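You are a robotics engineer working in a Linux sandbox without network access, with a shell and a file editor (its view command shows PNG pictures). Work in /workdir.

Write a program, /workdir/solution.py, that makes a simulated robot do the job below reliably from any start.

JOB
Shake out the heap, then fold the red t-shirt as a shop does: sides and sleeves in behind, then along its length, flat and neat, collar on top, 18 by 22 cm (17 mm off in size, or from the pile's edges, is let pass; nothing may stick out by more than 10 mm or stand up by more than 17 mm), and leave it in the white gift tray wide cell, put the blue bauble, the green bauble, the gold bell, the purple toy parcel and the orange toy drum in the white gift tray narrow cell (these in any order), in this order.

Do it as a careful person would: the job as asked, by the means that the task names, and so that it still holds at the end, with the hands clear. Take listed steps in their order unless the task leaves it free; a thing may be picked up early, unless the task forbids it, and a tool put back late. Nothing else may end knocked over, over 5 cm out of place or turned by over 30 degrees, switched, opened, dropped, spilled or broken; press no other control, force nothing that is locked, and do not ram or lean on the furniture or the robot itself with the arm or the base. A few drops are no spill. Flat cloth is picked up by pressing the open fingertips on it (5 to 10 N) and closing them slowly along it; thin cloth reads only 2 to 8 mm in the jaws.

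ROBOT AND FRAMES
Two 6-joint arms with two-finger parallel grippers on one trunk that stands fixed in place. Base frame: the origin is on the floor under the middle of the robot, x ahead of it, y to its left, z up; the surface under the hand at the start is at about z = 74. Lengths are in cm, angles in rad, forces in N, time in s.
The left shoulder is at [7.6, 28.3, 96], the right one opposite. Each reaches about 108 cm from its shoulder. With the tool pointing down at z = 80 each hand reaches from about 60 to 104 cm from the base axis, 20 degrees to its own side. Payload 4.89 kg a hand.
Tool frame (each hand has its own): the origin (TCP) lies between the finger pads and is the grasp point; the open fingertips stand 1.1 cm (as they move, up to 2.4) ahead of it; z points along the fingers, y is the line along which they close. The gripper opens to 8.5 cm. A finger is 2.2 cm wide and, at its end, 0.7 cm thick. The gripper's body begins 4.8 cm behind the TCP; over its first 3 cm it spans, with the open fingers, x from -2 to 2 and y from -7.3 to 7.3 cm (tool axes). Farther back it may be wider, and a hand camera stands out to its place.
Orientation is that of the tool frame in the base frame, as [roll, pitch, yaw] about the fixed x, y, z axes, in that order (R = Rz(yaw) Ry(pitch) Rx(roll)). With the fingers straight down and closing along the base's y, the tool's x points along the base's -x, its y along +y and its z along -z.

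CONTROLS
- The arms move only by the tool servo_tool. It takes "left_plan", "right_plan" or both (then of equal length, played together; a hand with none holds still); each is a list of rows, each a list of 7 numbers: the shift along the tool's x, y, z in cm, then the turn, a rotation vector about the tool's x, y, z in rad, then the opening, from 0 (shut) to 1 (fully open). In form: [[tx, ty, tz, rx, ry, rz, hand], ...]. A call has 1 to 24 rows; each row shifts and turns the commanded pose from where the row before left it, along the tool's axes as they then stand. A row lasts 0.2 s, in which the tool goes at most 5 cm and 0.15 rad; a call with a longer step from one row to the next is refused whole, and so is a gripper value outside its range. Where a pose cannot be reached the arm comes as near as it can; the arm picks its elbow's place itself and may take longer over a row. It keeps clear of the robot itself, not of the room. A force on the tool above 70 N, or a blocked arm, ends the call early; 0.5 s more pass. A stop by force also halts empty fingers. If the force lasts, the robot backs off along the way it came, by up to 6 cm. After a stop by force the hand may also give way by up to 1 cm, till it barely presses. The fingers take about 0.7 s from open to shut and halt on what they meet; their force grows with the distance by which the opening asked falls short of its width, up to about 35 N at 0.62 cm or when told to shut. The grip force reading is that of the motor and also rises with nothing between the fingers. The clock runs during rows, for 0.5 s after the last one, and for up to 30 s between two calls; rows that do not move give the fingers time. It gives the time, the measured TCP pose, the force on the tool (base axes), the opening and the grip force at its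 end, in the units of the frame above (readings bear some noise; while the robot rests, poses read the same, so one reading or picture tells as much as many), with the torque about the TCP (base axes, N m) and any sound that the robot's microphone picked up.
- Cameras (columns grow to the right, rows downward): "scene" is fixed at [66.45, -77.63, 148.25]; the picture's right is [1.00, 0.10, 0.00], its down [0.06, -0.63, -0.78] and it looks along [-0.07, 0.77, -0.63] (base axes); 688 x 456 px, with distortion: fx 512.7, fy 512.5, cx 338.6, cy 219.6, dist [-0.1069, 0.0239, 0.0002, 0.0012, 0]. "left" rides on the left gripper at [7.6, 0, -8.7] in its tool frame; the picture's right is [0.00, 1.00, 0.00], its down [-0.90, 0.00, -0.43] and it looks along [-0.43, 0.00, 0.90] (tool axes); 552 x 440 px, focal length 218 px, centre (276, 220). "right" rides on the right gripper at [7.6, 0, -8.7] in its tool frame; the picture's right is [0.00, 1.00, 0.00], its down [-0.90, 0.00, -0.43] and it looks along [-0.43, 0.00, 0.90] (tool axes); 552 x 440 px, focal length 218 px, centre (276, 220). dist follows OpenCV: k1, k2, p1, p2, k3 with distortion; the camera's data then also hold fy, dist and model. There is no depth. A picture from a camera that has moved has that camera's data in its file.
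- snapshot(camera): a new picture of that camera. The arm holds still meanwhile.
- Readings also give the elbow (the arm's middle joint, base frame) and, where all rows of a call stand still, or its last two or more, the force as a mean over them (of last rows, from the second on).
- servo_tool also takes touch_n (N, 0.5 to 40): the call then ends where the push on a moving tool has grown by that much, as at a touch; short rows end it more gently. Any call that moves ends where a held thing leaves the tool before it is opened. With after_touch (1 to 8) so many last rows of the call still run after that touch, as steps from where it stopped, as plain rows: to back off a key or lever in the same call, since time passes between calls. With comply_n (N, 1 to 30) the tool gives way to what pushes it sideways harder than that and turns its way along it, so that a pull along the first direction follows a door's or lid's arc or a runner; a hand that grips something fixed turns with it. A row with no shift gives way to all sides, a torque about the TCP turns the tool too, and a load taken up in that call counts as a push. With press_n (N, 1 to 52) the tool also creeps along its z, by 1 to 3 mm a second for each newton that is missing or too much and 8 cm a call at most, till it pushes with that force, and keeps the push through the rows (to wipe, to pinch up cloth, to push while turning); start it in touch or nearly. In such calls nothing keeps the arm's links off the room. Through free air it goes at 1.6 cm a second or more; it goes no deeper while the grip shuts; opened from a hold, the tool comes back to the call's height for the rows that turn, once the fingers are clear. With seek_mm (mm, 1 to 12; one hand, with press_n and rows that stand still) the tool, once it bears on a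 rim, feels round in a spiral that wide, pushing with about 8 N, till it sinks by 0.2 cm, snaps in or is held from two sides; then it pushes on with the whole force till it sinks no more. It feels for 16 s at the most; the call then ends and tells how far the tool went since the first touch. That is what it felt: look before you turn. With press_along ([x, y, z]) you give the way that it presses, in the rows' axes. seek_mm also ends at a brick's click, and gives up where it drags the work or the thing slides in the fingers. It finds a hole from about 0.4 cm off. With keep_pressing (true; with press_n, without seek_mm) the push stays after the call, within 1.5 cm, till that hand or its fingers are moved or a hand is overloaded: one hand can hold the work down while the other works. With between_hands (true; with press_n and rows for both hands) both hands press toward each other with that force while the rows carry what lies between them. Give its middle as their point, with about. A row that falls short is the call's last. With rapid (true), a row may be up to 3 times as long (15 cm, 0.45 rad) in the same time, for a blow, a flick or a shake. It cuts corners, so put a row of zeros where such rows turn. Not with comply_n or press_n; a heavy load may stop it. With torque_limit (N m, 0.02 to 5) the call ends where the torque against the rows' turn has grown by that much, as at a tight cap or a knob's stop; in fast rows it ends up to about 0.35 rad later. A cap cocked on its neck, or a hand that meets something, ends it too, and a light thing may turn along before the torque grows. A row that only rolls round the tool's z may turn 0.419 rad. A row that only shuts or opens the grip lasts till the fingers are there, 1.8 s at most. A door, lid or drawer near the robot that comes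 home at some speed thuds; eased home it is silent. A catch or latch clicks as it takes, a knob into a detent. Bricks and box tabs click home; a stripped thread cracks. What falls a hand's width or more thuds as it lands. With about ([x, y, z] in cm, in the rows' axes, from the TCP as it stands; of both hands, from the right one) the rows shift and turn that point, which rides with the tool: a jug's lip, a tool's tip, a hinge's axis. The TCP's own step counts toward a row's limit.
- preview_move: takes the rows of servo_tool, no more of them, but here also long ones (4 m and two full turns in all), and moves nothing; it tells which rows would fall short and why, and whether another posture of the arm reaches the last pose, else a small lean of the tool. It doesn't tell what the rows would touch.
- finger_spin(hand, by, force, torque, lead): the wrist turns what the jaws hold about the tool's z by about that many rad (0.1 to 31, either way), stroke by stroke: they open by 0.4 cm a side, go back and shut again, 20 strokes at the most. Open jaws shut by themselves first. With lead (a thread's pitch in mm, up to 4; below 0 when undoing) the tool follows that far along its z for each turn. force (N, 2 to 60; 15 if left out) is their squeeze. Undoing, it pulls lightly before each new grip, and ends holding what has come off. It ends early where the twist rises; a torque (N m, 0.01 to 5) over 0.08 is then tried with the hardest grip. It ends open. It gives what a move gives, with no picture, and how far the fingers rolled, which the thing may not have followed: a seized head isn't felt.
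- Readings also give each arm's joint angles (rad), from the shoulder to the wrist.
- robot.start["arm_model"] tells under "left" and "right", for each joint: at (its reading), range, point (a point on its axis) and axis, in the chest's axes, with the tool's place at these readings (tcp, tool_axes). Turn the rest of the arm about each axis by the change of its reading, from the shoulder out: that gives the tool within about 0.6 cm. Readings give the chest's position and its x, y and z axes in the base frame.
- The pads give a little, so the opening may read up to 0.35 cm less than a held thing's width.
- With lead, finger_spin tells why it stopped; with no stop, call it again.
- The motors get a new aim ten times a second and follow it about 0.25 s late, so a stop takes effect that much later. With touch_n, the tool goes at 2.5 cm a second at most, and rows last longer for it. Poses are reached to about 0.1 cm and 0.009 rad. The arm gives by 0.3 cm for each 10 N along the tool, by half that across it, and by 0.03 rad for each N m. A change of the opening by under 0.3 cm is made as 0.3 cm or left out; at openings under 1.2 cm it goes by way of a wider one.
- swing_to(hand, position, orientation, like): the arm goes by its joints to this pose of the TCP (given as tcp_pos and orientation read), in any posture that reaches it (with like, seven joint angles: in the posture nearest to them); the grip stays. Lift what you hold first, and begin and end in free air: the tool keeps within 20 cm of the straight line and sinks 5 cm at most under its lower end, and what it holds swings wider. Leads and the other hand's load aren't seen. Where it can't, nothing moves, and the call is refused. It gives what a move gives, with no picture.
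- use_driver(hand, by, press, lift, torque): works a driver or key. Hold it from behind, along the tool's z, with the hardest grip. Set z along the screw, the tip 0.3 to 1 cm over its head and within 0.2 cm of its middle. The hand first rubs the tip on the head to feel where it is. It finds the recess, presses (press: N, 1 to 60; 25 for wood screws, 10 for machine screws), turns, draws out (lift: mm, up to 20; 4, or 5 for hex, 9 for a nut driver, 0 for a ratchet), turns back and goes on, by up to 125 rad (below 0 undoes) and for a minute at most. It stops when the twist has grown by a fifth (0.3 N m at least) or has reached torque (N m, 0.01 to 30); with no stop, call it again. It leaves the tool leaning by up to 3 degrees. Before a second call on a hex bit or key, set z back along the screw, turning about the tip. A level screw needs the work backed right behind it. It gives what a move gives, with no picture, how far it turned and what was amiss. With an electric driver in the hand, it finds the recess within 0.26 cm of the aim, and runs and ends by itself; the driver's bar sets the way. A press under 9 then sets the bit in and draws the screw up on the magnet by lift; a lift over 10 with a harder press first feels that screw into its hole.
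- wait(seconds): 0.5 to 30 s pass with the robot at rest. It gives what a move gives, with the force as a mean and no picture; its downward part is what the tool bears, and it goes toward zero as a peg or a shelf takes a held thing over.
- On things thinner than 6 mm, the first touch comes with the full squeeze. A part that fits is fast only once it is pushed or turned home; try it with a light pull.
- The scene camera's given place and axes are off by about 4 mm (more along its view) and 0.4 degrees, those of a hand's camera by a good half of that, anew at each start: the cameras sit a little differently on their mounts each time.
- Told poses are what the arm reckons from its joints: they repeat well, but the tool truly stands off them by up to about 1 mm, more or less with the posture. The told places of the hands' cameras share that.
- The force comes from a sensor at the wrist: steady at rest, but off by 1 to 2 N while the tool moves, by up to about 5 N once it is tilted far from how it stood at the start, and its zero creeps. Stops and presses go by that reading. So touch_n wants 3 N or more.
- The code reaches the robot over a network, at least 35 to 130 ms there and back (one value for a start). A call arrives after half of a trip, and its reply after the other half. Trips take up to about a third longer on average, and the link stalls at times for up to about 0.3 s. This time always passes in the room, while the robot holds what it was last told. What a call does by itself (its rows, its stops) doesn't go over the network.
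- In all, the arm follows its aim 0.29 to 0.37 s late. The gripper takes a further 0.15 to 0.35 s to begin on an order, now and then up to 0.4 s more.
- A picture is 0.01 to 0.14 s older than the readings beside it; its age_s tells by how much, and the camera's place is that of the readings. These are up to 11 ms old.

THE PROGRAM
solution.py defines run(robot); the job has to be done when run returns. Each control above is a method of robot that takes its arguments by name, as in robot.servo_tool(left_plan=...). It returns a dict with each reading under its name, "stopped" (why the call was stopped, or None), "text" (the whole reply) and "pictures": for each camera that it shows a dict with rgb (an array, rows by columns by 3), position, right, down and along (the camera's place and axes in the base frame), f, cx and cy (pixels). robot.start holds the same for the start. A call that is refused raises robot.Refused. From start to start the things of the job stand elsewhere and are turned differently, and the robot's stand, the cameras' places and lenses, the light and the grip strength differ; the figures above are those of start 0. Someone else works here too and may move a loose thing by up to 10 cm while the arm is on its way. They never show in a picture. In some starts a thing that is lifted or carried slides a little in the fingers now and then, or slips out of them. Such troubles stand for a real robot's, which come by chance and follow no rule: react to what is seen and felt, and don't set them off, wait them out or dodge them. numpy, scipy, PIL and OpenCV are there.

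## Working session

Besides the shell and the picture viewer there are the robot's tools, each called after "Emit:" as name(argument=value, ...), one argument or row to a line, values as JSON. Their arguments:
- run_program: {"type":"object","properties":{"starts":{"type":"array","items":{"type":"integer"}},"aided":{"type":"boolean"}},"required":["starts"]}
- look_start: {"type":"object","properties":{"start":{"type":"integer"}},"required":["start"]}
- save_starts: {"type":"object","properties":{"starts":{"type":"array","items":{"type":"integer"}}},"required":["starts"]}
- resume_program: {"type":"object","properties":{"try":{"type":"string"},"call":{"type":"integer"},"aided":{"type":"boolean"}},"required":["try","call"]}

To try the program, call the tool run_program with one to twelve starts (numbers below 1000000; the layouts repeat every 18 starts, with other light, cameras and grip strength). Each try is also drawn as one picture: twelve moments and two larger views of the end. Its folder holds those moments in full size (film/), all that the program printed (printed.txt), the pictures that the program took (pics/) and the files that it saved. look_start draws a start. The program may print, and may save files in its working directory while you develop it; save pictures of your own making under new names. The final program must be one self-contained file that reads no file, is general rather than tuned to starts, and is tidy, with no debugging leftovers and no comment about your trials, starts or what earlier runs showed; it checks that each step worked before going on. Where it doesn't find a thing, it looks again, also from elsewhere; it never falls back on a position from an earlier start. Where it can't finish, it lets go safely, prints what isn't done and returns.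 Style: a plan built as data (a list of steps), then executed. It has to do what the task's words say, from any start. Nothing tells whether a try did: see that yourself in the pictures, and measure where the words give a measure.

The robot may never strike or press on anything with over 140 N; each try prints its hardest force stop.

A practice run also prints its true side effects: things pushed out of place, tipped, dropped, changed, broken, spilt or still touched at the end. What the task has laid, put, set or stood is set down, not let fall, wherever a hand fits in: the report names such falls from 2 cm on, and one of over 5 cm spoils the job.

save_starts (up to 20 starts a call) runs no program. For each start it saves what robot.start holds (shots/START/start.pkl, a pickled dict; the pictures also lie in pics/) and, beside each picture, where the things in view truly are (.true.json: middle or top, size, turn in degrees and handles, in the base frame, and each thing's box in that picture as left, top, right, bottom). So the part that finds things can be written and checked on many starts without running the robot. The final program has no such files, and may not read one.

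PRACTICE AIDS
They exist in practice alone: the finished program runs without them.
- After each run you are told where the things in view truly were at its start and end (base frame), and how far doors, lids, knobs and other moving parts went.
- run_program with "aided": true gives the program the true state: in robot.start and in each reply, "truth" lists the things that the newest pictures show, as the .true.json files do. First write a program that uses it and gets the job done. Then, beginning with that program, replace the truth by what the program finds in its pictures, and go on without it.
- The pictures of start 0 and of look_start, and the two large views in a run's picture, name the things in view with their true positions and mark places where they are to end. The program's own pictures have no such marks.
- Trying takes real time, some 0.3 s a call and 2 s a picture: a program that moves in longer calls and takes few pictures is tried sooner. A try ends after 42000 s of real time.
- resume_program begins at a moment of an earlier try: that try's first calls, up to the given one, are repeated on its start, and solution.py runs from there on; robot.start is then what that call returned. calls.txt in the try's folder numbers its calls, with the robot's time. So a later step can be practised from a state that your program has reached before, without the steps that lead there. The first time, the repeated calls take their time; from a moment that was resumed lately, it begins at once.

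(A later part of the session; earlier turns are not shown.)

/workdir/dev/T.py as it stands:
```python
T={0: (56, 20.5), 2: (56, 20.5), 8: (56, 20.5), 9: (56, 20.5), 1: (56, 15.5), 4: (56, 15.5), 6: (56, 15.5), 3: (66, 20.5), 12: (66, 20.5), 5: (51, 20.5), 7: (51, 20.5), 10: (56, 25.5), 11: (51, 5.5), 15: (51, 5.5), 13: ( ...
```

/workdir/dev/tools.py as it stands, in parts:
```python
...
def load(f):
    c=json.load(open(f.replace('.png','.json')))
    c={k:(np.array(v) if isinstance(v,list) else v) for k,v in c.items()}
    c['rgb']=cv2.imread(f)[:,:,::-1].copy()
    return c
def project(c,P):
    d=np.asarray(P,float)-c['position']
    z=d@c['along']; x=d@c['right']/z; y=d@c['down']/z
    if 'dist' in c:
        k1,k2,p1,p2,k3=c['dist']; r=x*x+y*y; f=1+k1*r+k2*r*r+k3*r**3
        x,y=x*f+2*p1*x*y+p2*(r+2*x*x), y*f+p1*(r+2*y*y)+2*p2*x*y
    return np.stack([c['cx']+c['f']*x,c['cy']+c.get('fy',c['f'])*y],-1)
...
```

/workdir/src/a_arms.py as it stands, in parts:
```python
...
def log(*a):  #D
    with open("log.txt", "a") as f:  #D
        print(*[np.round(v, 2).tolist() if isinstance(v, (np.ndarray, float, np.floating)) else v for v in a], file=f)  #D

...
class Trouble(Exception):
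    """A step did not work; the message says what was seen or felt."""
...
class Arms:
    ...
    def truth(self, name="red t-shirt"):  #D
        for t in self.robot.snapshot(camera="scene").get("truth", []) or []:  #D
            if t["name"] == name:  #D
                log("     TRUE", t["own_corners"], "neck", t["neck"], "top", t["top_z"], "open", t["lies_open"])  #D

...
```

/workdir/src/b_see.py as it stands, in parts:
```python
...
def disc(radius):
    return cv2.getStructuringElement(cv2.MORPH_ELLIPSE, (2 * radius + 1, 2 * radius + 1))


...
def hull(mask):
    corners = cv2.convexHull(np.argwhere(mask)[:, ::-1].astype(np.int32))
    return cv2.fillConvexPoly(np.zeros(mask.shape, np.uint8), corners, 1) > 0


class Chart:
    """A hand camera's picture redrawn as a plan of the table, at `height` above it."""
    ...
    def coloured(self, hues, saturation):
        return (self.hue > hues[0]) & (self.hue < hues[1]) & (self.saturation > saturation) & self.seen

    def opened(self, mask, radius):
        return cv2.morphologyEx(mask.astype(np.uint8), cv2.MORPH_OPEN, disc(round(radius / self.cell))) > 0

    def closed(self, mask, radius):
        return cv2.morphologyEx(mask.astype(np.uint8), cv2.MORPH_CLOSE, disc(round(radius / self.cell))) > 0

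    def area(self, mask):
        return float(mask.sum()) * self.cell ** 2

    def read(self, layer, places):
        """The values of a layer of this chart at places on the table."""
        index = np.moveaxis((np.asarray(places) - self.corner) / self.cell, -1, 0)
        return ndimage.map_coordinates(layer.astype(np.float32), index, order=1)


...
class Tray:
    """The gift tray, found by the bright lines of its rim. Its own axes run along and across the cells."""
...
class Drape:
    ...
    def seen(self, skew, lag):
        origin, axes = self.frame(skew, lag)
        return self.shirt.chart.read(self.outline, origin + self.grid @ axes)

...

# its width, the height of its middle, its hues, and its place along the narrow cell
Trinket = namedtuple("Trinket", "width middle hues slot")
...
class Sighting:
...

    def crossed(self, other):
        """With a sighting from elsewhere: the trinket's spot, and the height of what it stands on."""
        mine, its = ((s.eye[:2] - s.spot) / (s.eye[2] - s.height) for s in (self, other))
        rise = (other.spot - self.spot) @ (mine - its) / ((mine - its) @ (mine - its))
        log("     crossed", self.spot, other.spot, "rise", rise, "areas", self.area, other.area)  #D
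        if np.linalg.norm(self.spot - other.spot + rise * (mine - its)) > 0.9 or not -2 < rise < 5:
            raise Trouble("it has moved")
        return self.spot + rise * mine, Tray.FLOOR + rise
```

```bash
cd /workdir; for s in 26 30; do echo "=== $s"; cut -c1-230 runs/025_start$s/log.txt | grep -v PREVIEW; done
```

```text
=== 26
mat 31.8 70.4 -55.8 1.2 True
tray [56.2, 20.35, -0.0] 0.6800000071525574 0.8799999952316284
     TRUE [[43.8, -19.6, 74.1], [49.0, -19.1, 74.1], [53.7, -28.8, 74.1], [45.5, -12.3, 74.1]] neck [56.6, -20.7, 75.0] top 86.2 open 0.18
PRE down -1 left x 69.3 31.5 y -15.55 drag 5.0 ['ok', 'ok', 'ok', 'ok']
PRE down -1 right x 69.3 31.5 y -30.05 drag 0.0 ['ok', 'ok']
PRE down 1 left x 33.3 71.1 y -15.55 drag 5.0 ['ok', 'ok', 'ok', 'ok']
PRE down 1 right x 33.3 71.1 y -30.05 drag 0.0 ['ok', 'ok']
look t=17 (4, -10) tray [56.1, 20.18, -0.0] 0.6399999856948853 {'green': [36.7, 14.2]}
look t=19 (-6, 5) tray [56.1, 20.18, -0.0] 0.6399999856948853 {'blue': [36.1, 20.1], 'gold': [36.2, 25.7], 'green': [36.7, 14.2]}
look t=21 (-6, 17) tray [56.1, 20.18, -0.0] 0.6399999856948853 {'blue': [36.1, 20.1], 'gold': [36.2, 25.7], 'green': [36.7, 14.2], 'orange': [34.5, 38.2], 'purple': [35.1, 32.3]}
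     crossed [35.16, 32.03] [34.69, 32.33] rise 0.57 areas 0.96 0.92
pick purple toy parcel [35.16, 32.03] 0.4 yaw 10 closing 1.74 pitch 0 slot [65.76, 8.22]
   gripped t=30/27 l[58.0, 62.4, 111.9] F[0, 0, 0] o=8.52 g=0 r[35.1, 32.1, 77.0] F[0, 0, 0] o=2.96 g=5
   carried t=34/31 l[58.0, 62.4, 111.9] F[0, 0, 0] o=8.52 g=0 r[65.7, 8.2, 81.9] F[0, 0, 0] o=2.96 g=5
   set t=37/34 l[58.0, 62.4, 111.9] F[0, 0, 0] o=8.52 g=0 r[65.7, 8.1, 77.0] F[0, 0, 1] o=2.96 g=5
look t=45 (4, -10) tray [56.05, 20.2, -0.0] 0.6399999856948853 {'green': [36.6, 14.2], 'purple': [65.9, 8.3]}
look t=49 (4, -10) tray [56.11, 20.09, -0.01] 0.699999988079071 {'green': [36.6, 14.2], 'purple': [66.0, 8.3]}
look t=52 (-6, 5) tray [56.11, 20.09, -0.01] 0.699999988079071 {'blue': [36.1, 20.2], 'gold': [36.2, 25.8], 'green': [36.6, 14.2], 'purple': [66.0, 8.3]}
look t=54 (-6, 17) tray [56.11, 20.09, -0.01] 0.699999988079071 {'blue': [36.1, 20.2], 'gold': [36.2, 25.8], 'green': [36.6, 14.2], 'orange': [34.5, 38.1], 'purple': [66.0, 8.3]}
     crossed [34.49, 38.19] [34.4, 38.22] rise 0.14 areas 1.03 1.11
pick orange toy drum [34.49, 38.19] 0.4 yaw 5 closing 1.56 pitch 0 slot [46.34, 8.22]
   gripped t=62/55 l[58.1, 62.3, 111.9] F[0, 0, 0] o=8.52 g=0 r[34.5, 38.2, 77.0] F[0, 0, 0] o=3.00 g=4
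   carried t=66/58 l[58.1, 62.3, 111.8] F[0, 0, 0] o=8.52 g=0 r[46.3, 8.2, 82.0] F[0, 0, 0] o=3.00 g=4
   set t=69/61 l[58.1, 62.4, 111.8] F[0, 0, 0] o=8.52 g=0 r[46.3, 8.2, 76.9] F[0, 0, 0] o=3.00 g=16
look t=76 (4, -10) tray [56.12, 20.12, -0.01] 0.6800000071525574 {'green': [36.6, 14.2], 'orange': [46.3, 8.1], 'purple': [66.0, 8.4]}
look t=81 (4, -10) tray [56.19, 20.12, -0.0] 0.7099999785423279 {'green': [36.6, 14.2], 'orange': [46.3, 8.1], 'purple': [66.0, 8.3]}
look t=83 (-6, 5) tray [56.19, 20.12, -0.0] 0.7099999785423279 {'blue': [36.1, 20.1], 'gold': [36.2, 25.8], 'green': [36.6, 14.2], 'orange': [46.3, 8.1], 'purple': [66.0, 8.3]}
     crossed [35.63, 25.58] [36.18, 25.91] rise -1.03 areas 0.86 0.94
pick gold bell [35.63, 25.58] 0.4 yaw 2 closing 1.57 pitch 0 slot [56.15, 8.2]
   gripped t=92/80 l[58.0, 62.4, 111.8] F[0, 0, 0] o=8.52 g=0 r[35.7, 25.6, 77.0] F[0, 0, 0] o=3.04 g=0
   gripped t=94/82 l[58.0, 62.4, 111.8] F[0, 0, 0] o=8.52 g=0 r[35.7, 25.6, 77.0] F[0, 0, 0] o=2.96 g=19
   carried t=97/85 l[58.1, 62.4, 111.8] F[0, 0, 0] o=8.52 g=0 r[56.2, 8.2, 82.0] F[0, 0, 0] o=2.96 g=18
   set t=100/88 l[58.0, 62.4, 111.8] F[0, 0, 0] o=8.52 g=0 r[56.1, 8.2, 77.0] F[0, 0, 1] o=2.96 g=19
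look t=108 (4, -10) tray [56.09, 20.17, -0.0] 0.699999988079071 {'gold': [56.4, 8.2], 'green': [36.6, 14.2], 'orange': [46.3, 8.1], 'purple': [66.0, 8.3]}
look t=112 (4, -10) tray [56.19, 20.18, -0.0] 0.6499999761581421 {'gold': [56.5, 8.2], 'green': [36.6, 14.2], 'orange': [46.3, 8.1], 'purple': [66.0, 8.3]}
look t=114 (-6, 5) tray [56.19, 20.18, -0.0] 0.6499999761581421 {'blue': [36.1, 20.2], 'gold': [56.5, 8.2], 'green': [36.6, 14.2], 'orange': [46.3, 8.1], 'purple': [66.0, 8.3]}
     crossed [36.05, 20.1] [36.07, 20.13] rise -0.04 areas 0.89 0.9
pick blue bauble [36.05, 20.1] 0.4 yaw -40 closing 1.57 pitch 0 slot [61.44, 8.25]
   gripped t=123/108 l[58.0, 62.4, 111.8] F[0, -1, 0] o=8.52 g=0 r[36.1, 20.1, 77.0] F[0, 0, 0] o=3.44 g=2
   gripped t=124/109 l[58.0, 62.4, 111.8] F[0, 0, 0] o=8.52 g=0 r[36.1, 20.1, 77.0] F[0, 0, 0] o=3.44 g=18
   carried t=127/112 l[58.0, 62.4, 111.8] F[0, 0, 0] o=8.52 g=0 r[61.5, 8.4, 81.8] F[0, 0, 0] o=3.44 g=18
   set t=130/114 l[58.0, 62.4, 111.8] F[0, 0, 0] o=8.52 g=0 r[61.5, 8.4, 78.9] F[0, 0, 1] o=3.44 g=18
TROUBLE t=130 pack the blue bauble it met something above the cell's floor
   carried t=133/117 l[58.0, 62.4, 111.8] F[0, 0, 0] o=8.52 g=0 r[36.1, 20.2, 82.0] F[0, 0, 0] o=3.44 g=18
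   set t=137/120 l[58.0, 62.4, 111.8] F[0, 0, 0] o=8.52 g=0 r[36.1, 20.2, 76.7] F[0, 0, 1] o=3.44 g=18
look t=145 (4, -10) tray [56.12, 20.15, -0.0] 0.7200000286102295 {'gold': [56.4, 8.2], 'green': [36.7, 14.2], 'orange': [46.2, 8.1], 'purple': [66.0, 8.3]}
look t=148 (-6, 5) tray [56.12, 20.15, -0.0] 0.7200000286102295 {'blue': [36.2, 20.2], 'gold': [56.4, 8.2], 'green': [36.7, 14.2], 'orange': [46.2, 8.1], 'purple': [66.0, 8.3]}
     crossed [36.14, 20.09] [36.14, 20.16] rise -0.03 areas 0.89 0.9
pick blue bauble [36.14, 20.09] 0.4 yaw -43 closing 1.57 pitch 0 slot [61.33, 8.21]
   gripped t=158/137 l[58.0, 62.4, 111.9] F[0, 0, 0] o=8.52 g=0 r[36.2, 20.0, 77.0] F[0, 0, 0] o=3.44 g=2
   gripped t=159/138 l[58.0, 62.4, 111.8] F[0, 0, 0] o=8.52 g=0 r[36.2, 20.0, 77.0] F[0, 0, 0] o=3.44 g=18
   carried t=162/140 l[58.0, 62.4, 111.9] F[0, 0, 0] o=8.52 g=0 r[61.4, 8.2, 81.8] F[0, 0, 0] o=3.44 g=18
   set t=166/143 l[58.0, 62.4, 111.8] F[0, 0, 0] o=8.52 g=0 r[61.3, 8.2, 76.8] F[0, 0, 1] o=3.44 g=18
look t=174 (4, -10) tray [56.13, 20.16, -0.01] 0.7099999785423279 {'blue': [61.4, 8.2], 'gold': [56.4, 8.2], 'green': [36.8, 14.2], 'orange': [46.2, 8.1], 'purple': [66.7, 8.3]}
     crossed [36.76, 14.18] [36.72, 14.18] rise 0.06 areas 0.8 0.8
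pick green bauble [36.76, 14.18] 0.4 yaw -37 closing 1.56 pitch 0 slot [51.17, 8.28]
   gripped t=183/158 l[58.0, 62.4, 111.8] F[0, 0, 0] o=8.52 g=0 r[36.8, 14.2, 77.0] F[0, 0, 0] o=3.44 g=3
   carried t=186/160 l[58.0, 62.4, 111.9] F[0, 0, 0] o=8.52 g=0 r[51.1, 8.3, 81.9] F[0, 0, -1] o=3.44 g=3
TROUBLE t=186 pack the green bauble it slipped out of the fingers
look t=193 (4, -10) tray [56.14, 20.1, -0.01] 0.6700000166893005 {'blue': [61.4, 8.2], 'gold': [56.4, 8.2], 'green': [51.2, 8.1], 'orange': [46.2, 8.1], 'purple': [66.6, 8.3]}
look t=197 (4, -10) tray [56.13, 20.14, -0.01] 0.699999988079071 {'blue': [61.4, 8.2], 'gold': [56.4, 8.2], 'green': [51.3, 8.1], 'orange': [46.3, 8.1], 'purple': [66.6, 8.3]}
END t=199 []
=== 30
mat 41.6 80.2 -55.8 1.6 False
mat 41.4 85.8 -55.7 1.7 True
tray [65.9, 20.2, 0.0] 0.7200000286102295 0.8799999952316284
     TRUE [[65.2, -20.4, 74.1], [59.9, -20.9, 74.1], [55.3, -11.2, 74.1], [63.4, -27.7, 74.1]] neck [52.4, -19.4, 75.0] top 86.2 open 0.18
PRE down -1 left x 81.6 43.8 y -15.25 drag 5.0 ['ok', 'ok', 'ok', 'ok']
PRE down -1 right x 81.6 43.8 y -29.75 drag 0.0 ['ok', 'ok']
PRE down 1 left x 45.6 83.4 y -15.25 drag 5.0 ['ok', 'ok', 'ok', 'ok']
PRE down 1 right x 45.6 83.4 y -29.75 drag 0.0 ['ok', 'ok']
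look t=21 (4, -10) tray [65.95, 20.31, 0.0] 0.7599999904632568 {'blue': [46.1, 11.5], 'gold': [47.2, 17.0], 'green': [45.9, 5.5]}
look t=23 (-6, 5) tray [65.95, 20.31, 0.0] 0.7599999904632568 {'blue': [46.1, 11.5], 'gold': [47.2, 17.0], 'green': [45.9, 5.5], 'orange': [46.6, 29.8], 'purple': [46.4, 23.7]}
     crossed [46.81, 23.64] [46.33, 23.73] rise 0.67 areas 0.96 0.94
pick purple toy parcel [46.81, 23.64] 0.4 yaw 2 closing 1.61 pitch 0 slot [75.7, 8.43]
   gripped t=33/29 l[58.0, 62.2, 111.9] F[0, 0, 0] o=8.52 g=0 r[46.8, 23.7, 77.0] F[0, 0, 1] o=2.95 g=3
   carried t=36/33 l[58.0, 62.2, 111.9] F[0, 0, 0] o=8.52 g=0 r[75.7, 8.4, 81.8] F[0, 0, 0] o=2.95 g=4
   set t=40/37 l[58.0, 62.2, 111.9] F[-1, 0, 0] o=8.52 g=0 r[75.7, 8.4, 76.9] F[0, 0, 0] o=2.95 g=4
look t=49 (4, -10) tray [65.86, 20.33, 0.0] 0.6899999976158142 {'blue': [46.1, 11.5], 'gold': [47.1, 17.0], 'green': [45.8, 5.5], 'purple': [75.9, 8.7]}
look t=53 (4, -10) tray [65.96, 20.33, 0.0] 0.6800000071525574 {'blue': [46.1, 11.5], 'gold': [47.1, 17.0], 'green': [45.8, 5.4], 'purple': [75.9, 8.7]}
look t=56 (-6, 5) tray [65.96, 20.33, 0.0] 0.6800000071525574 {'blue': [46.1, 11.5], 'gold': [47.1, 17.0], 'green': [45.8, 5.4], 'orange': [46.6, 29.8], 'purple': [75.9, 8.7]}
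     crossed [46.99, 29.89] [46.61, 29.62] rise 0.65 areas 1.09 1.09
pick orange toy drum [46.99, 29.89] 0.4 yaw -2 closing 1.57 pitch 0 slot [56.26, 8.41]
   gripped t=66/57 l[58.0, 62.2, 111.9] F[0, 0, 0] o=8.52 g=0 r[46.9, 30.0, 77.0] F[0, 0, 1] o=3.00 g=3
   gripped t=68/59 l[58.0, 62.2, 111.9] F[0, 0, 0] o=8.52 g=0 r[46.9, 30.0, 77.0] F[0, 0, 1] o=3.00 g=15
   carried t=71/61 l[58.0, 62.2, 111.9] F[-1, 0, 0] o=8.52 g=0 r[56.1, 8.3, 82.0] F[0, 1, 0] o=3.00 g=14
   set t=74/64 l[58.0, 62.2, 111.9] F[-1, 0, 0] o=8.52 g=0 r[56.1, 8.3, 77.0] F[1, 0, 2] o=3.00 g=15
look t=83 (4, -10) tray [65.86, 20.33, 0.0] 0.6899999976158142 {'blue': [46.1, 11.5], 'gold': [47.1, 17.1], 'green': [45.9, 5.5], 'orange': [55.8, 8.0], 'purple': [75.9, 8.8]}
     crossed [46.52, 17.1] [47.02, 17.28] rise -0.87 areas 0.8 0.88
pick gold bell [46.52, 17.1] 0.4 yaw 5 closing 1.57 pitch 0 slot [65.86, 8.41]
   gripped t=93/78 l[58.0, 62.2, 111.9] F[-1, -1, 0] o=8.52 g=0 r[46.5, 17.1, 76.9] F[0, 0, 1] o=3.04 g=0
   gripped t=95/80 l[58.0, 62.2, 111.9] F[0, 0, 0] o=8.52 g=0 r[46.5, 17.1, 76.9] F[0, 0, 1] o=3.00 g=16
   carried t=98/82 l[58.0, 62.2, 111.9] F[-1, -1, 0] o=8.52 g=0 r[65.8, 8.4, 82.0] F[0, 0, 0] o=3.00 g=16
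   set t=102/85 l[58.0, 62.2, 111.9] F[0, 0, 0] o=8.52 g=0 r[65.9, 8.5, 76.9] F[0, 0, 2] o=3.00 g=16
look t=110 (4, -10) tray [65.96, 20.33, 0.0] 0.699999988079071 {'blue': [46.1, 11.5], 'gold': [66.1, 8.6], 'green': [45.9, 5.5], 'orange': [55.8, 8.0], 'purple': [75.8, 8.7]}
     crossed [46.23, 11.69] [46.07, 11.58] rise 0.27 areas 0.94 0.96
pick blue bauble [46.23, 11.69] 0.4 yaw -37 closing 1.57 pitch 0 slot [70.81, 8.41]
   gripped t=122/99 l[58.0, 62.2, 111.9] F[-1, 0, -1] o=8.52 g=0 r[46.2, 11.7, 77.0] F[0, 0, 1] o=3.44 g=2
   gripped t=124/101 l[58.0, 62.2, 111.9] F[-1, 0, 0] o=8.52 g=0 r[46.2, 11.7, 77.0] F[0, 0, 3] o=3.44 g=16
   carried t=127/104 l[58.0, 62.2, 111.9] F[0, 0, 0] o=8.52 g=0 r[70.7, 8.4, 81.9] F[0, 0, 0] o=3.44 g=16
   set t=130/106 l[58.0, 62.2, 111.9] F[-1, 0, 0] o=8.52 g=0 r[70.8, 8.3, 76.9] F[0, 0, 2] o=3.44 g=16
look t=138 (4, -10) tray [65.86, 20.33, 0.0] 0.6800000071525574 {'blue': [70.8, 8.2], 'gold': [66.1, 8.6], 'green': [45.7, 5.5], 'orange': [55.8, 8.0], 'purple': [76.0, 8.8]}
     crossed [45.87, 5.73] [45.68, 5.6] rise 0.34 areas 0.87 0.89
pick green bauble [45.87, 5.73] 0.4 yaw -39 closing 1.57 pitch 0 slot [61.01, 8.41]
   gripped t=150/122 l[58.0, 62.2, 111.9] F[0, 0, 0] o=8.52 g=0 r[45.9, 5.7, 77.0] F[0, 0, 1] o=3.44 g=2
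   gripped t=151/123 l[58.0, 62.2, 111.9] F[0, 0, 0] o=8.52 g=0 r[45.9, 5.7, 77.0] F[0, 0, 1] o=3.44 g=16
   carried t=153/125 l[58.0, 62.2, 111.9] F[0, 0, 0] o=8.52 g=0 r[61.0, 8.4, 82.0] F[0, 0, 1] o=3.44 g=16
   set t=157/128 l[58.0, 62.2, 111.9] F[0, 0, 0] o=8.52 g=0 r[61.0, 8.4, 76.9] F[0, 0, 2] o=3.44 g=16
look t=165 (4, -10) tray [65.96, 20.33, 0.0] 0.6700000166893005 {'blue': [70.7, 8.2], 'gold': [66.1, 8.6], 'green': [60.9, 8.2], 'purple': [76.0, 8.8]}
look t=170 (4, -10) tray [65.95, 20.28, 0.01] 0.699999988079071 {'blue': [70.7, 8.2], 'gold': [66.1, 8.6], 'green': [60.9, 8.2], 'purple': [75.9, 8.8]}
look t=172 (-6, 5) tray [65.95, 20.28, 0.01] 0.699999988079071 {'blue': [70.7, 8.2], 'gold': [66.1, 8.6], 'green': [60.9, 8.2], 'purple': [75.9, 8.8]}
look t=175 (-6, 17) tray [65.95, 20.28, 0.01] 0.699999988079071 {'blue': [70.7, 8.2], 'gold': [66.1, 8.6], 'green': [60.9, 8.2], 'purple': [75.9, 8.8]}
look t=177 (-18, -8) tray [65.95, 20.28, 0.01] 0.699999988079071 {'blue': [70.7, 8.2], 'gold': [66.1, 8.6], 'green': [60.9, 8.2], 'purple': [75.9, 8.8]}
look t=179 (-18, 10) tray [65.95, 20.28, 0.01] 0.699999988079071 {'blue': [70.7, 8.2], 'gold': [66.1, 8.6], 'green': [60.9, 8.2], 'purple': [75.9, 8.8]}
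look t=182 (-6, -26) tray [65.95, 20.28, 0.01] 0.699999988079071 {'blue': [70.7, 8.2], 'gold': [66.1, 8.6], 'green': [60.9, 8.2], 'purple': [75.9, 8.8]}
look t=182 (12, 6) tray [65.95, 20.28, 0.01] 0.699999988079071 {'blue': [70.7, 8.2], 'gold': [66.1, 8.6], 'green': [60.9, 8.2], 'purple': [75.9, 8.8]}
look t=186 (18, -24) tray [65.95, 20.28, 0.01] 0.699999988079071 {'blue': [70.7, 8.2], 'gold': [66.1, 8.6], 'green': [60.9, 8.2], 'purple': [75.9, 8.8]}
TROUBLE t=186 check the narrow cell not in view: orange toy drum
look t=191 (4, -10) tray [65.85, 20.28, 0.0] 0.7099999785423279 {'blue': [70.7, 8.2], 'gold': [66.1, 8.6], 'green': [60.9, 8.2], 'purple': [76.0, 8.7]}
look t=196 (4, -10) tray [65.95, 20.28, 0.0] 0.7200000286102295 {'blue': [70.8, 8.2], 'gold': [66.1, 8.6], 'green': [60.9, 8.2], 'purple': [76.0, 8.7]}
look t=198 (-6, 5) tray [65.95, 20.28, 0.0] 0.7200000286102295 {'blue': [70.8, 8.2], 'gold': [66.1, 8.6], 'green': [60.9, 8.2], 'purple': [76.0, 8.7]}
look t=200 (-6, 17) tray [65.95, 20.28, 0.0] 0.7200000286102295 {'blue': [70.8, 8.2], 'gold': [66.1, 8.6], 'green': [60.9, 8.2], 'purple': [76.0, 8.7]}
look t=203 (-18, -8) tray [65.95, 20.28, 0.0] 0.7200000286102295 {'blue': [70.8, 8.2], 'gold': [66.1, 8.6], 'green': [60.9, 8.2], 'purple': [76.0, 8.7]}
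look t=205 (-18, 10) tray [65.95, 20.28, 0.0] 0.7200000286102295 {'blue': [70.8, 8.2], 'gold': [66.1, 8.6], 'green': [60.9, 8.2], 'purple': [76.0, 8.7]}
look t=208 (-6, -26) tray [65.95, 20.28, 0.0] 0.7200000286102295 {'blue': [70.8, 8.2], 'gold': [66.1, 8.6], 'green': [60.9, 8.2], 'purple': [76.0, 8.7]}
look t=208 (12, 6) tray [65.95, 20.28, 0.0] 0.7200000286102295 {'blue': [70.8, 8.2], 'gold': [66.1, 8.6], 'green': [60.9, 8.2], 'purple': [76.0, 8.7]}
look t=211 (18, -24) tray [65.95, 20.28, 0.0] 0.7200000286102295 {'blue': [70.8, 8.2], 'gold': [66.1, 8.6], 'green': [60.9, 8.2], 'purple': [76.0, 8.7]}
TROUBLE t=211 pack the orange toy drum not in view: orange toy drum
look t=216 (4, -10) tray [65.85, 20.28, 0.0] 0.7099999785423279 {'blue': [70.8, 8.2], 'gold': [66.1, 8.6], 'green': [60.9, 8.2], 'purple': [76.0, 8.7]}
look t=218 (-6, 5) tray [65.85, 20.28, 0.0] 0.7099999785423279 {'blue': [70.8, 8.2], 'gold': [66.1, 8.6], 'green': [60.9, 8.2], 'purple': [76.0, 8.7]}
look t=221 (-6, 17) tray [65.85, 20.28, 0.0] 0.7099999785423279 {'blue': [70.8, 8.2], 'gold': [66.1, 8.6], 'green': [60.9, 8.2], 'purple': [76.0, 8.7]}
look t=223 (-18, -8) tray [65.85, 20.28, 0.0] 0.7099999785423279 {'blue': [70.8, 8.2], 'gold': [66.1, 8.6], 'green': [60.9, 8.2], 'purple': [76.0, 8.7]}
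look t=225 (-18, 10) tray [65.85, 20.28, 0.0] 0.7099999785423279 {'blue': [70.8, 8.2], 'gold': [66.1, 8.6], 'green': [60.9, 8.2], 'purple': [76.0, 8.7]}
look t=228 (-6, -26) tray [65.85, 20.28, 0.0] 0.7099999785423279 {'blue': [70.8, 8.2], 'gold': [66.1, 8.6], 'green': [60.9, 8.2], 'purple': [76.0, 8.7]}
look t=228 (12, 6) tray [65.85, 20.28, 0.0] 0.7099999785423279 {'blue': [70.8, 8.2], 'gold': [66.1, 8.6], 'green': [60.9, 8.2], 'purple': [76.0, 8.7]}
look t=231 (18, -24) tray [65.85, 20.28, 0.0] 0.7099999785423279 {'blue': [70.8, 8.2], 'gold': [66.1, 8.6], 'green': [60.9, 8.2], 'purple': [76.0, 8.7]}
TROUBLE t=231 pack the orange toy drum not in view: orange toy drum
look t=236 (4, -10) tray [65.95, 20.28, 0.0] 0.7200000286102295 {'blue': [70.8, 8.1], 'gold': [66.1, 8.6], 'green': [60.9, 8.2], 'orange': [55.6, 8.0], 'purple': [76.0, 8.8]}
look t=241 (4, -10) tray [66.01, 20.29, 0.0] 0.6399999856948853 {'blue': [70.7, 8.2], 'gold': [66.1, 8.6], 'green': [60.9, 8.2], 'purple': [76.0, 8.8]}
look t=244 (-6, 5) tray [66.01, 20.29, 0.0] 0.6399999856948853 {'blue': [70.7, 8.2], 'gold': [66.1, 8.6], 'green': [60.9, 8.2], 'purple': [76.0, 8.8]}
look t=246 (-6, 17) tray [66.01, 20.29, 0.0] 0.6399999856948853 {'blue': [70.7, 8.2], 'gold': [66.1, 8.6], 'green': [60.9, 8.2], 'purple': [76.0, 8.8]}
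look t=248 (-18, -8) tray [66.01, 20.29, 0.0] 0.6399999856948853 {'blue': [70.7, 8.2], 'gold': [66.1, 8.6], 'green': [60.9, 8.2], 'purple': [76.0, 8.8]}
look t=250 (-18, 10) tray [66.01, 20.29, 0.0] 0.6399999856948853 {'blue': [70.7, 8.2], 'gold': [66.1, 8.6], 'green': [60.9, 8.2], 'purple': [76.0, 8.8]}
look t=254 (-6, -26) tray [66.01, 20.29, 0.0] 0.6399999856948853 {'blue': [70.7, 8.2], 'gold': [66.1, 8.6], 'green': [60.9, 8.2], 'purple': [76.0, 8.8]}
look t=254 (12, 6) tray [66.01, 20.29, 0.0] 0.6399999856948853 {'blue': [70.7, 8.2], 'gold': [66.1, 8.6], 'green': [60.9, 8.2], 'purple': [76.0, 8.8]}
look t=257 (18, -24) tray [66.01, 20.29, 0.0] 0.6399999856948853 {'blue': [70.7, 8.2], 'gold': [66.1, 8.6], 'green': [60.9, 8.2], 'purple': [76.0, 8.8]}
TROUBLE t=257 check the narrow cell not in view: orange toy drum
look t=262 (4, -10) tray [65.91, 20.29, 0.0] 0.6800000071525574 {'blue': [70.8, 8.2], 'gold': [66.1, 8.6], 'green': [60.9, 8.2], 'purple': [76.0, 8.8]}
look t=267 (4, -10) tray [65.97, 20.29, 0.0] 0.6899999976158142 {'blue': [70.7, 8.2], 'gold': [66.1, 8.6], 'green': [60.9, 8.2], 'orange': [55.6, 8.0], 'purple': [76.0, 8.8]}
look t=272 (4, -10) tray [65.87, 20.29, 0.0] 0.7099999785423279 {'blue': [70.7, 8.2], 'gold': [66.1, 8.6], 'green': [60.9, 8.2], 'purple': [76.0, 8.8]}
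look t=274 (-6, 5) tray [65.87, 20.29, 0.0] 0.7099999785423279 {'blue': [70.7, 8.2], 'gold': [66.1, 8.6], 'green': [60.9, 8.2], 'purple': [76.0, 8.8]}
look t=276 (-6, 17) tray [65.87, 20.29, 0.0] 0.7099999785423279 {'blue': [70.7, 8.2], 'gold': [66.1, 8.6], 'green': [60.9, 8.2], 'purple': [76.0, 8.8]}
look t=279 (-18, -8) tray [65.87, 20.29, 0.0] 0.7099999785423279 {'blue': [70.7, 8.2], 'gold': [66.1, 8.6], 'green': [60.9, 8.2], 'purple': [76.0, 8.8]}
look t=281 (-18, 10) tray [65.87, 20.29, 0.0] 0.7099999785423279 {'blue': [70.7, 8.2], 'gold': [66.1, 8.6], 'green': [60.9, 8.2], 'purple': [76.0, 8.8]}
look t=284 (-6, -26) tray [65.87, 20.29, 0.0] 0.7099999785423279 {'blue': [70.7, 8.2], 'gold': [66.1, 8.6], 'green': [60.9, 8.2], 'purple': [76.0, 8.8]}
look t=284 (12, 6) tray [65.87, 20.29, 0.0] 0.7099999785423279 {'blue': [70.7, 8.2], 'gold': [66.1, 8.6], 'green': [60.9, 8.2], 'purple': [76.0, 8.8]}
look t=287 (18, -24) tray [65.87, 20.29, 0.0] 0.7099999785423279 {'blue': [70.7, 8.2], 'gold': [66.1, 8.6], 'green': [60.9, 8.2], 'purple': [76.0, 8.8]}
TROUBLE t=287 check the narrow cell not in view: orange toy drum
END t=289 ['check the narrow cell']
```

```bash
cd /workdir; ls runs/025_start30/pics | grep png | tr '\n' ' '; echo; cat dev/tvis2.py; cat dev/tvis.py; cat dev/mont.py; grep -n "snapshot" runs/025_start30/calls.txt | head -40
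```

```text
000_left.png 000_right.png 000_scene.png 002_right.png 004_right.png 007_left.png 009_right.png 010_scene.png 027_right.png 031_right.png 034_right.png 037_right.png 041_right.png 056_right.png 059_right.png 062_right.png 066_right.png 069_right.png 073_right.png 076_right.png 092_right.png 096_right.png 099_right.png 103_right.png 119_right.png 122_right.png 125_right.png 129_right.png 144_right.png 148_right.png 151_right.png 154_right.png 169_right.png 173_right.png 176_right.png 179_right.png 182_right.png 188_right.png 191_right.png 194_right.png 197_right.png 206_right.png 209_right.png 212_right.png 215_right.png 219_right.png 222_right.png 227_right.png 230_right.png 233_right.png 237_right.png 245_right.png 248_right.png 251_right.png 254_right.png 260_right.png 263_right.png 266_right.png 269_right.png 278_right.png 281_right.png 284_right.png 287_right.png 290_right.png 294_right.png 299_right.png 302_right.png 305_right.png 308_right.png 317_right.png 320_right.png 323_right.png 326_right.png 329_right.png 332_right.png 336_right.png 339_right.png 344_right.png 347_right.png 350_right.png 353_right.png 362_right.png 
# offline check of Sighting on the pictures of a trinket run: tvis2.py runprefix
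import sys,glob,re; sys.path.insert(0,'/workdir/dev')
from cols import *
import os; os.chdir('/tmp')
exec(open('/workdir/src/a_arms.py').read()+open('/workdir/src/b_see.py').read())
ims=[]
for f in sys.argv[2:]:
    c=load('/workdir/'+f); n=[k for k in TRINKETS if sys.argv[1] in k][0]
    try:
        g=Sighting(c,n,c['position'][:2]+(0,7.6),(28,19)); print(f,g.spot.round(1),[tuple(round(float(x),2) for x in d) for d in g.dbg])
    except Trouble as e: print(f,e)
import sys; sys.path.insert(0,'/workdir/dev')
from cols import *
import os,time; os.chdir('/tmp')
exec(open('/workdir/src/a_arms.py').read()+open('/workdir/src/b_see.py').read())
E={}; ims=[]
for s,f in pictures():
    c=load(f); tr=truth(s); t=np.array(T[s%18])
    for n in TRINKETS:
        if n not in tr: continue
        p=np.array(tr[n]['centre']); u=project(c,p); inview=25<u[0]<527 and 25<u[1]<220
        ang=np.degrees(np.arctan2(np.linalg.norm((c['position']-p)[:2]),c['position'][2]-p[2]))
        try:
            g=Sighting(c,n,t+(-8,0),(22,30)); e=g.spot-p[:2]
            if np.linalg.norm(e)>1.3:
                print('   FAR',f[9:],n,e.round(1),'area %.2f'%g.area,g.dbg,'inview',inview,'angle %.0f'%ang)
                im=ortho(c,g.spot[0]-6,g.spot[0]+6,g.spot[1]-6,g.spot[1]+6,14,74+g.height,False); cv2.putText(im,n[:12]+' '+f.split('/')[-3][-7:],(2,12),0,0.4,(0,255,255)); ims.append(im)
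            else: E.setdefault(n,[]).append([*e,g.area,max(d[2] for d in g.dbg),(np.degrees(g.yaw)-tr[n]['yaw']+45)%90-45])
        except Trouble as e:
            if inview and (ang>22 or 'drum' not in n): print('   MISS',f[9:],n,u.round(),'angle %.0f'%ang)
np.set_printoptions(precision=2,suppress=True,linewidth=200)
for n,v in E.items():
    v=np.array(v); print(n,len(v),'mean',v.mean(0),'min',v.min(0),'max',v.max(0))
if ims: mont(ims,out='/workdir/pics/m.png',cols=7)
import sys,cv2,numpy as np,os
def mont(files,out='pics/m.png',cols=3,scale=1.0):
    ims=[]
    for f in files:
        im=cv2.imread(f) if isinstance(f,str) else f
        if scale!=1: im=cv2.resize(im,None,fx=scale,fy=scale,interpolation=cv2.INTER_AREA if scale<1 else cv2.INTER_CUBIC)
        if isinstance(f,str): im=cv2.putText(im.copy(),'/'.join(f.split('/')[-3:]).replace('/pics','').replace('.png',''),(4,14),0,0.45,(0,255,255),1)
        ims.append(im)
    H=max(i.shape[0] for i in ims);W=max(i.shape[1] for i in ims)
    cols=min(cols,len(ims)); rows=-(-len(ims)//cols)
    M=np.zeros((rows*H,cols*W,3),np.uint8)
    for k,i in enumerate(ims): M[k//cols*H:k//cols*H+i.shape[0],k%cols*W:k%cols*W+i.shape[1]]=i
    cv2.imwrite(out,M)
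if __name__=='__main__':
    mont(sys.argv[3:],cols=int(sys.argv[1]),scale=float(sys.argv[2]))
2:2 2.5 s snapshot
4:4 4.6 s snapshot
6:6 7.0 s snapshot
8:8 9.2 s snapshot
9:9 9.3 s snapshot
25:25 18.4 s snapshot
28:28 20.7 s snapshot
31:31 23.1 s snapshot
34:34 25.0 s snapshot
37:37 26.9 s snapshot
49:49 46.3 s snapshot
52:52 48.7 s snapshot
55:55 51.2 s snapshot
58:58 53.5 s snapshot
61:61 56.0 s snapshot
64:64 58.1 s snapshot
67:67 60.0 s snapshot
80:80 80.5 s snapshot
83:83 82.8 s snapshot
86:86 85.5 s snapshot
89:89 87.4 s snapshot
102:102 108.0 s snapshot
105:105 110.3 s snapshot
108:108 112.6 s snapshot
111:111 114.5 s snapshot
124:124 136.2 s snapshot
127:127 138.6 s snapshot
130:130 140.9 s snapshot
133:133 142.8 s snapshot
146:146 162.9 s snapshot
149:149 165.2 s snapshot
152:152 167.8 s snapshot
155:155 170.1 s snapshot
158:158 172.6 s snapshot
163:163 174.9 s snapshot
166:166 177.4 s snapshot
169:169 179.5 s snapshot
172:172 182.6 s snapshot
180:180 185.7 s snapshot
183:183 188.4 s snapshot
```

```bash
cd /workdir; P=runs/025_start30/pics; python3 dev/mont.py 3 1.0 $P/169_right.png $P/173_right.png $P/182_right.png $P/188_right.png $P/073_right.png $P/076_right.png
```

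```text
(no output)
```

View /workdir/pics/m.png

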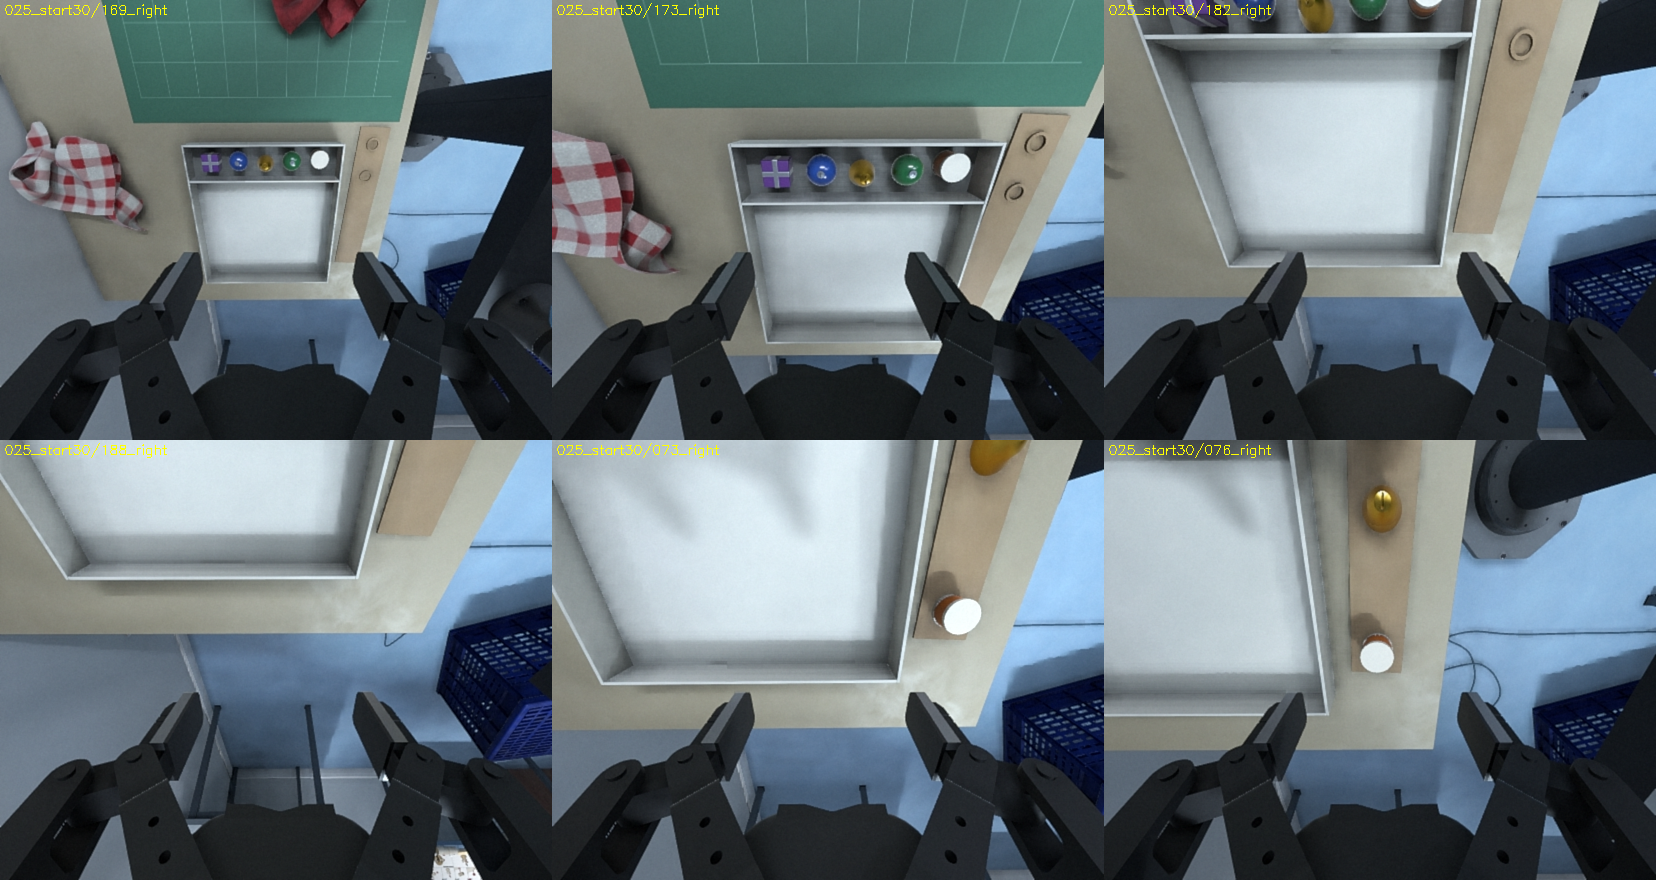

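```bash
cd /workdir; python3 - <<'E'
import re
s=open('src/b_see.py').read()
a=s.index("# its width, the height of its middle")
b=s.index("    def crossed(self, other):")
new='''# Its width in the jaws; the height at which its outline is measured, that outline's area from straight above
# and how it grows with a slanting view; its hues (the drum shows its white head); its place along the narrow cell.
Trinket = namedtuple("Trinket", "width level area growth hues slot")
TRINKETS = {
    "purple toy parcel": Trinket(3.0, 1.4, 7.2, 0.6, (245, 315), 10.1),
    "orange toy drum": Trinket(3.0, 2.6, 7.0, 0.0, None, -10.1),
    "gold bell": Trinket(3.0, 1.2, 8.2, 0.3, (29, 58), 0.0),
    "blue bauble": Trinket(3.45, 1.8, 9.0, 0.3, (205, 240), 4.9),
    "green bauble": Trinket(3.45, 1.8, 9.0, 0.3, (115, 162), -4.9),
}


class Sighting:
    """A trinket in one picture: where it is if it stands as high as the tray's floor, and how it is turned."""

    def __init__(self, picture, name, near, half):
        trinket = TRINKETS[name]
        chart = Chart(picture, near, half, Tray.FLOOR + trinket.level, cell=0.1)
        self.eye, self.height = chart.eye, chart.height
        found = []
        for blob, colour in self.coloured_blobs(chart, name) if trinket.hues else self.white_discs(chart):
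            slant = np.linalg.norm(chart.places[blob].mean(0) - self.eye[:2]) / (self.eye[2] - self.height)
            misfit = abs(np.log(chart.area(blob) / trinket.area / (1 + trinket.growth * slant)))
            inner, outer = (cv2.dilate(blob.astype(np.uint8), disc(radius)) > 0 for radius in (3, 9))
            unlike = np.log((chart.rgb[outer & ~inner] + 10) / (np.median(chart.rgb[blob & colour], 0) + 10))
            contrast = np.percentile(np.linalg.norm(unlike, axis=1), 20)
            self.all = getattr(self, "all", []) + [(*chart.places[blob].mean(0).round(1), round(chart.area(blob), 1), round(misfit, 2), round(contrast, 2))]  #D
            if misfit < 0.6 and contrast > 0.28 and chart.seen[inner].all():
                found.append((min(contrast, 1.0) - misfit, blob))
        if not found:
            raise Trouble(f"no {name} in view")
        blob = max(found, key=lambda entry: entry[0])[1]
        self.spot = chart.places[blob].mean(0)
        self.area = chart.area(blob)  #D
        slope = np.stack(np.gradient(cv2.GaussianBlur(chart.saturation, (0, 0), 1.2)), -1)[blob] @ (1, 1j)
        self.yaw = float(np.angle((slope ** 4 / (abs(slope) ** 2 + 1e-9)).sum()) / 4)

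    @staticmethod
    def pieces(chart, mask):
        labels, _ = ndimage.label(chart.opened(mask, 0.9))
        areas = np.bincount(labels.ravel()) * chart.cell ** 2
        return [labels == i for i in np.flatnonzero((areas > 4.5) & (areas < 24))]

    def coloured_blobs(self, chart, name):
        hues = TRINKETS[name].hues
        for least in np.arange(0.42 if "gold" in name else 0.18, 0.6, 0.08):
            colour = chart.opened(chart.coloured(hues, least), 0.1)
            for piece in self.pieces(chart, ndimage.binary_fill_holes(chart.closed(colour, 1.1 if "parcel" in name else 0.6))):
                yield hull(piece), colour

    def white_discs(self, chart):
        light = chart.rgb.min(-1) * chart.seen
        for share in (0.92, 0.85, 0.78):
            white = light > share * np.percentile(light, 99.8)
            for piece in self.pieces(chart, white):
                radius = np.linalg.norm(chart.places[piece] - chart.places[piece].mean(0), axis=1).max()
                self.rnd = getattr(self, "rnd", []) + [(*chart.places[piece].mean(0).round(1), share, round(chart.area(piece) / np.pi / radius ** 2, 2))]  #D
                if chart.area(piece) > 0.86 * np.pi * radius ** 2:
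                    yield piece, white

'''
open('src/b_see.py','w').write(s[:a]+new+s[b:])
E
cat dev/cols.py | head -40; ls runs/025_start30; cat runs/025_start30/pics/173_right.json | head -c 600
```

```text
import sys,glob,json; sys.path.insert(0,'/workdir/dev')
from tools import *
from T import T
names=['green bauble','blue bauble','gold bell','purple toy parcel','orange toy drum']
def truth(s):
    d={}
    for f in glob.glob(f'/workdir/shots/{s%18}/pics/*.true.json'):
        for t in json.load(open(f))['things']: d[t['name']]=t
    return d
def pictures():
    for f in sorted(glob.glob('/workdir/shots/*/pics/000_[lr]*.png')): yield int(f.split('/')[-3]),f
    for d in sorted(glob.glob('/workdir/runs/018_start*')):
        s=int(d.split('start')[-1]); fs=sorted(glob.glob(d+'/pics/*left.png'))
        yield s,fs[1]
        if s in (0,1,3,12,13,14): yield s,fs[-1]
if __name__=='__main__':
    S={}
    for s,f in pictures():
        c=load(f); tr=truth(s); hsv=cv2.cvtColor(cv2.GaussianBlur(c['rgb'].astype(np.float32)/255,(0,0),0.7),cv2.COLOR_RGB2HSV)
        P={n:np.array(tr[n]['centre']) for n in names if n in tr}
        if 'gold bell' in P and 'blue bauble' in P: P['card']=(P['gold bell']+P['blue bauble'])/2*(1,1,0)+(1.9,0,74.4)
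        tx,ty=T[s%18]; P['mat']=np.array([tx-22,ty-22,74]); P['table']=np.array([tx-25,ty+20,74]); P['tray']=np.array([tx+12,ty-12,74.4])
        for n,p in P.items():
            p=p.copy(); v=c['position']-p; hv=v[:2]/np.linalg.norm(v[:2])
            if 'drum' in n:
                if np.linalg.norm(v[:2])/v[2]<0.3: continue
                p[:2]+=1.5*hv
            if 'parcel' in n: p+=(0.9,0.9,1.4)
            if 'bauble' in n: p[2]-=0.7
            u=project(c,p)
            if not(5<u[0]<547 and 5<u[1]<240): continue
            x,y=u.astype(int); S.setdefault(n,[]).append(np.median(hsv[y-1:y+2,x-1:x+2].reshape(-1,3),0))
    np.set_printoptions(precision=2,suppress=True,linewidth=200)
    for n,v in S.items():
        v=np.array(v); print(n,len(v),'H',np.percentile(v[:,0],[0,8,50,92,100]).round(),'S',np.percentile(v[:,1],[0,8,50,92,100]),'V',np.percentile(v[:,2],[0,50,100]))
calls.txt
film
film.png
log.txt
pics
printed.txt
solution.py
{"position": [70.09, 2.62, 100.93], "right": [-1.0, -0.0001, 0.0036], "down": [0.0014, 0.9022, 0.4312], "along": [-0.0033, 0.4312, -0.9022], "f": 218.4, "cx": 276.0, "cy": 220.0, "age_s": 0.048}
```

```bash
cd /workdir; nproc; cat > dev/tvis3.py <<'E'
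# offline check of Sighting on all trinket-run pictures: tvis3.py name runglob
import sys,glob,re; sys.path.insert(0,'/workdir/dev')
from cols import *
import os; os.chdir('/tmp')
exec(open('/workdir/src/a_arms.py').read()+open('/workdir/src/b_see.py').read())
n=[k for k in TRINKETS if sys.argv[1] in k][0]
def one(f):
    s=int(f.split('start')[1].split('/')[0]); c=load(f)
    if c['right'][0]>-0.9 or c['position'][2]>106: return None
    tr=truth(s); t=np.array(T[s%18]); p0=np.array(tr[n]['centre']); p1=np.array([t[0]+TRINKETS[n].slot*0.96,t[1]-11.9,p0[2]])
    G=Sighting.__new__(Sighting)
    try: G.__init__(c,n,c['position'][:2]+(0,7.6),(28,19)); spot=G.spot
    except Trouble: spot=None
    inv=[25<u[0]<527 and 25<u[1]<225 for u in (project(c,p0),project(c,p1))]
    return f,s,spot,p0,p1,inv,getattr(G,'all',[]),getattr(G,'rnd',[]),getattr(G,'area',0),c['position']
from multiprocessing import Pool
fs=sorted(sum([glob.glob('/workdir/runs/'+g+'/pics/*right.png') for g in sys.argv[2:]],[]))
R=[r for r in Pool().map(one,fs) if r]
ok=[];miss=0
fl=lambda L:[tuple(round(float(x),2) for x in d) for d in L]
for f,s,spot,p0,p1,inv,al,rnd,area,eye in R:
    if spot is None:
        if all(inv): print('MISS',f[14:],fl(al),fl(rnd)[:6])
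    else:
        d0,d1=np.linalg.norm(spot-p0[:2]),np.linalg.norm(spot-p1[:2])
        if min(d0,d1)>1.5: print('FAR',f[14:],spot.round(1),p0,p1.round(1),fl(al))
        else: ok.append([*(spot-p0[:2] if d0<d1 else [np.nan]*2),area,max(a[4] for a in al),max([a[3] for a in rnd] or [0])])
ok=np.array(ok); np.set_printoptions(precision=2,suppress=True)
print(len(R),len(ok)); print(np.nanpercentile(ok,[0,5,50,95,100],axis=0))
E
time python3 dev/tvis3.py drum '024_*' '025_*' | cut -c1-260 | tail -40
```

```text
2
189 109
[[-0.06 -0.45  6.64  0.49  0.97]
 [-0.02 -0.26  6.79  0.59  0.97]
 [ 0.2  -0.04  7.02  1.2   0.99]
 [ 0.38  0.26  7.19  1.88  1.  ]
 [ 0.4   0.29  7.28  1.9   1.  ]]
real	0m10.017s
user	0m15.289s
sys	0m1.419s
```

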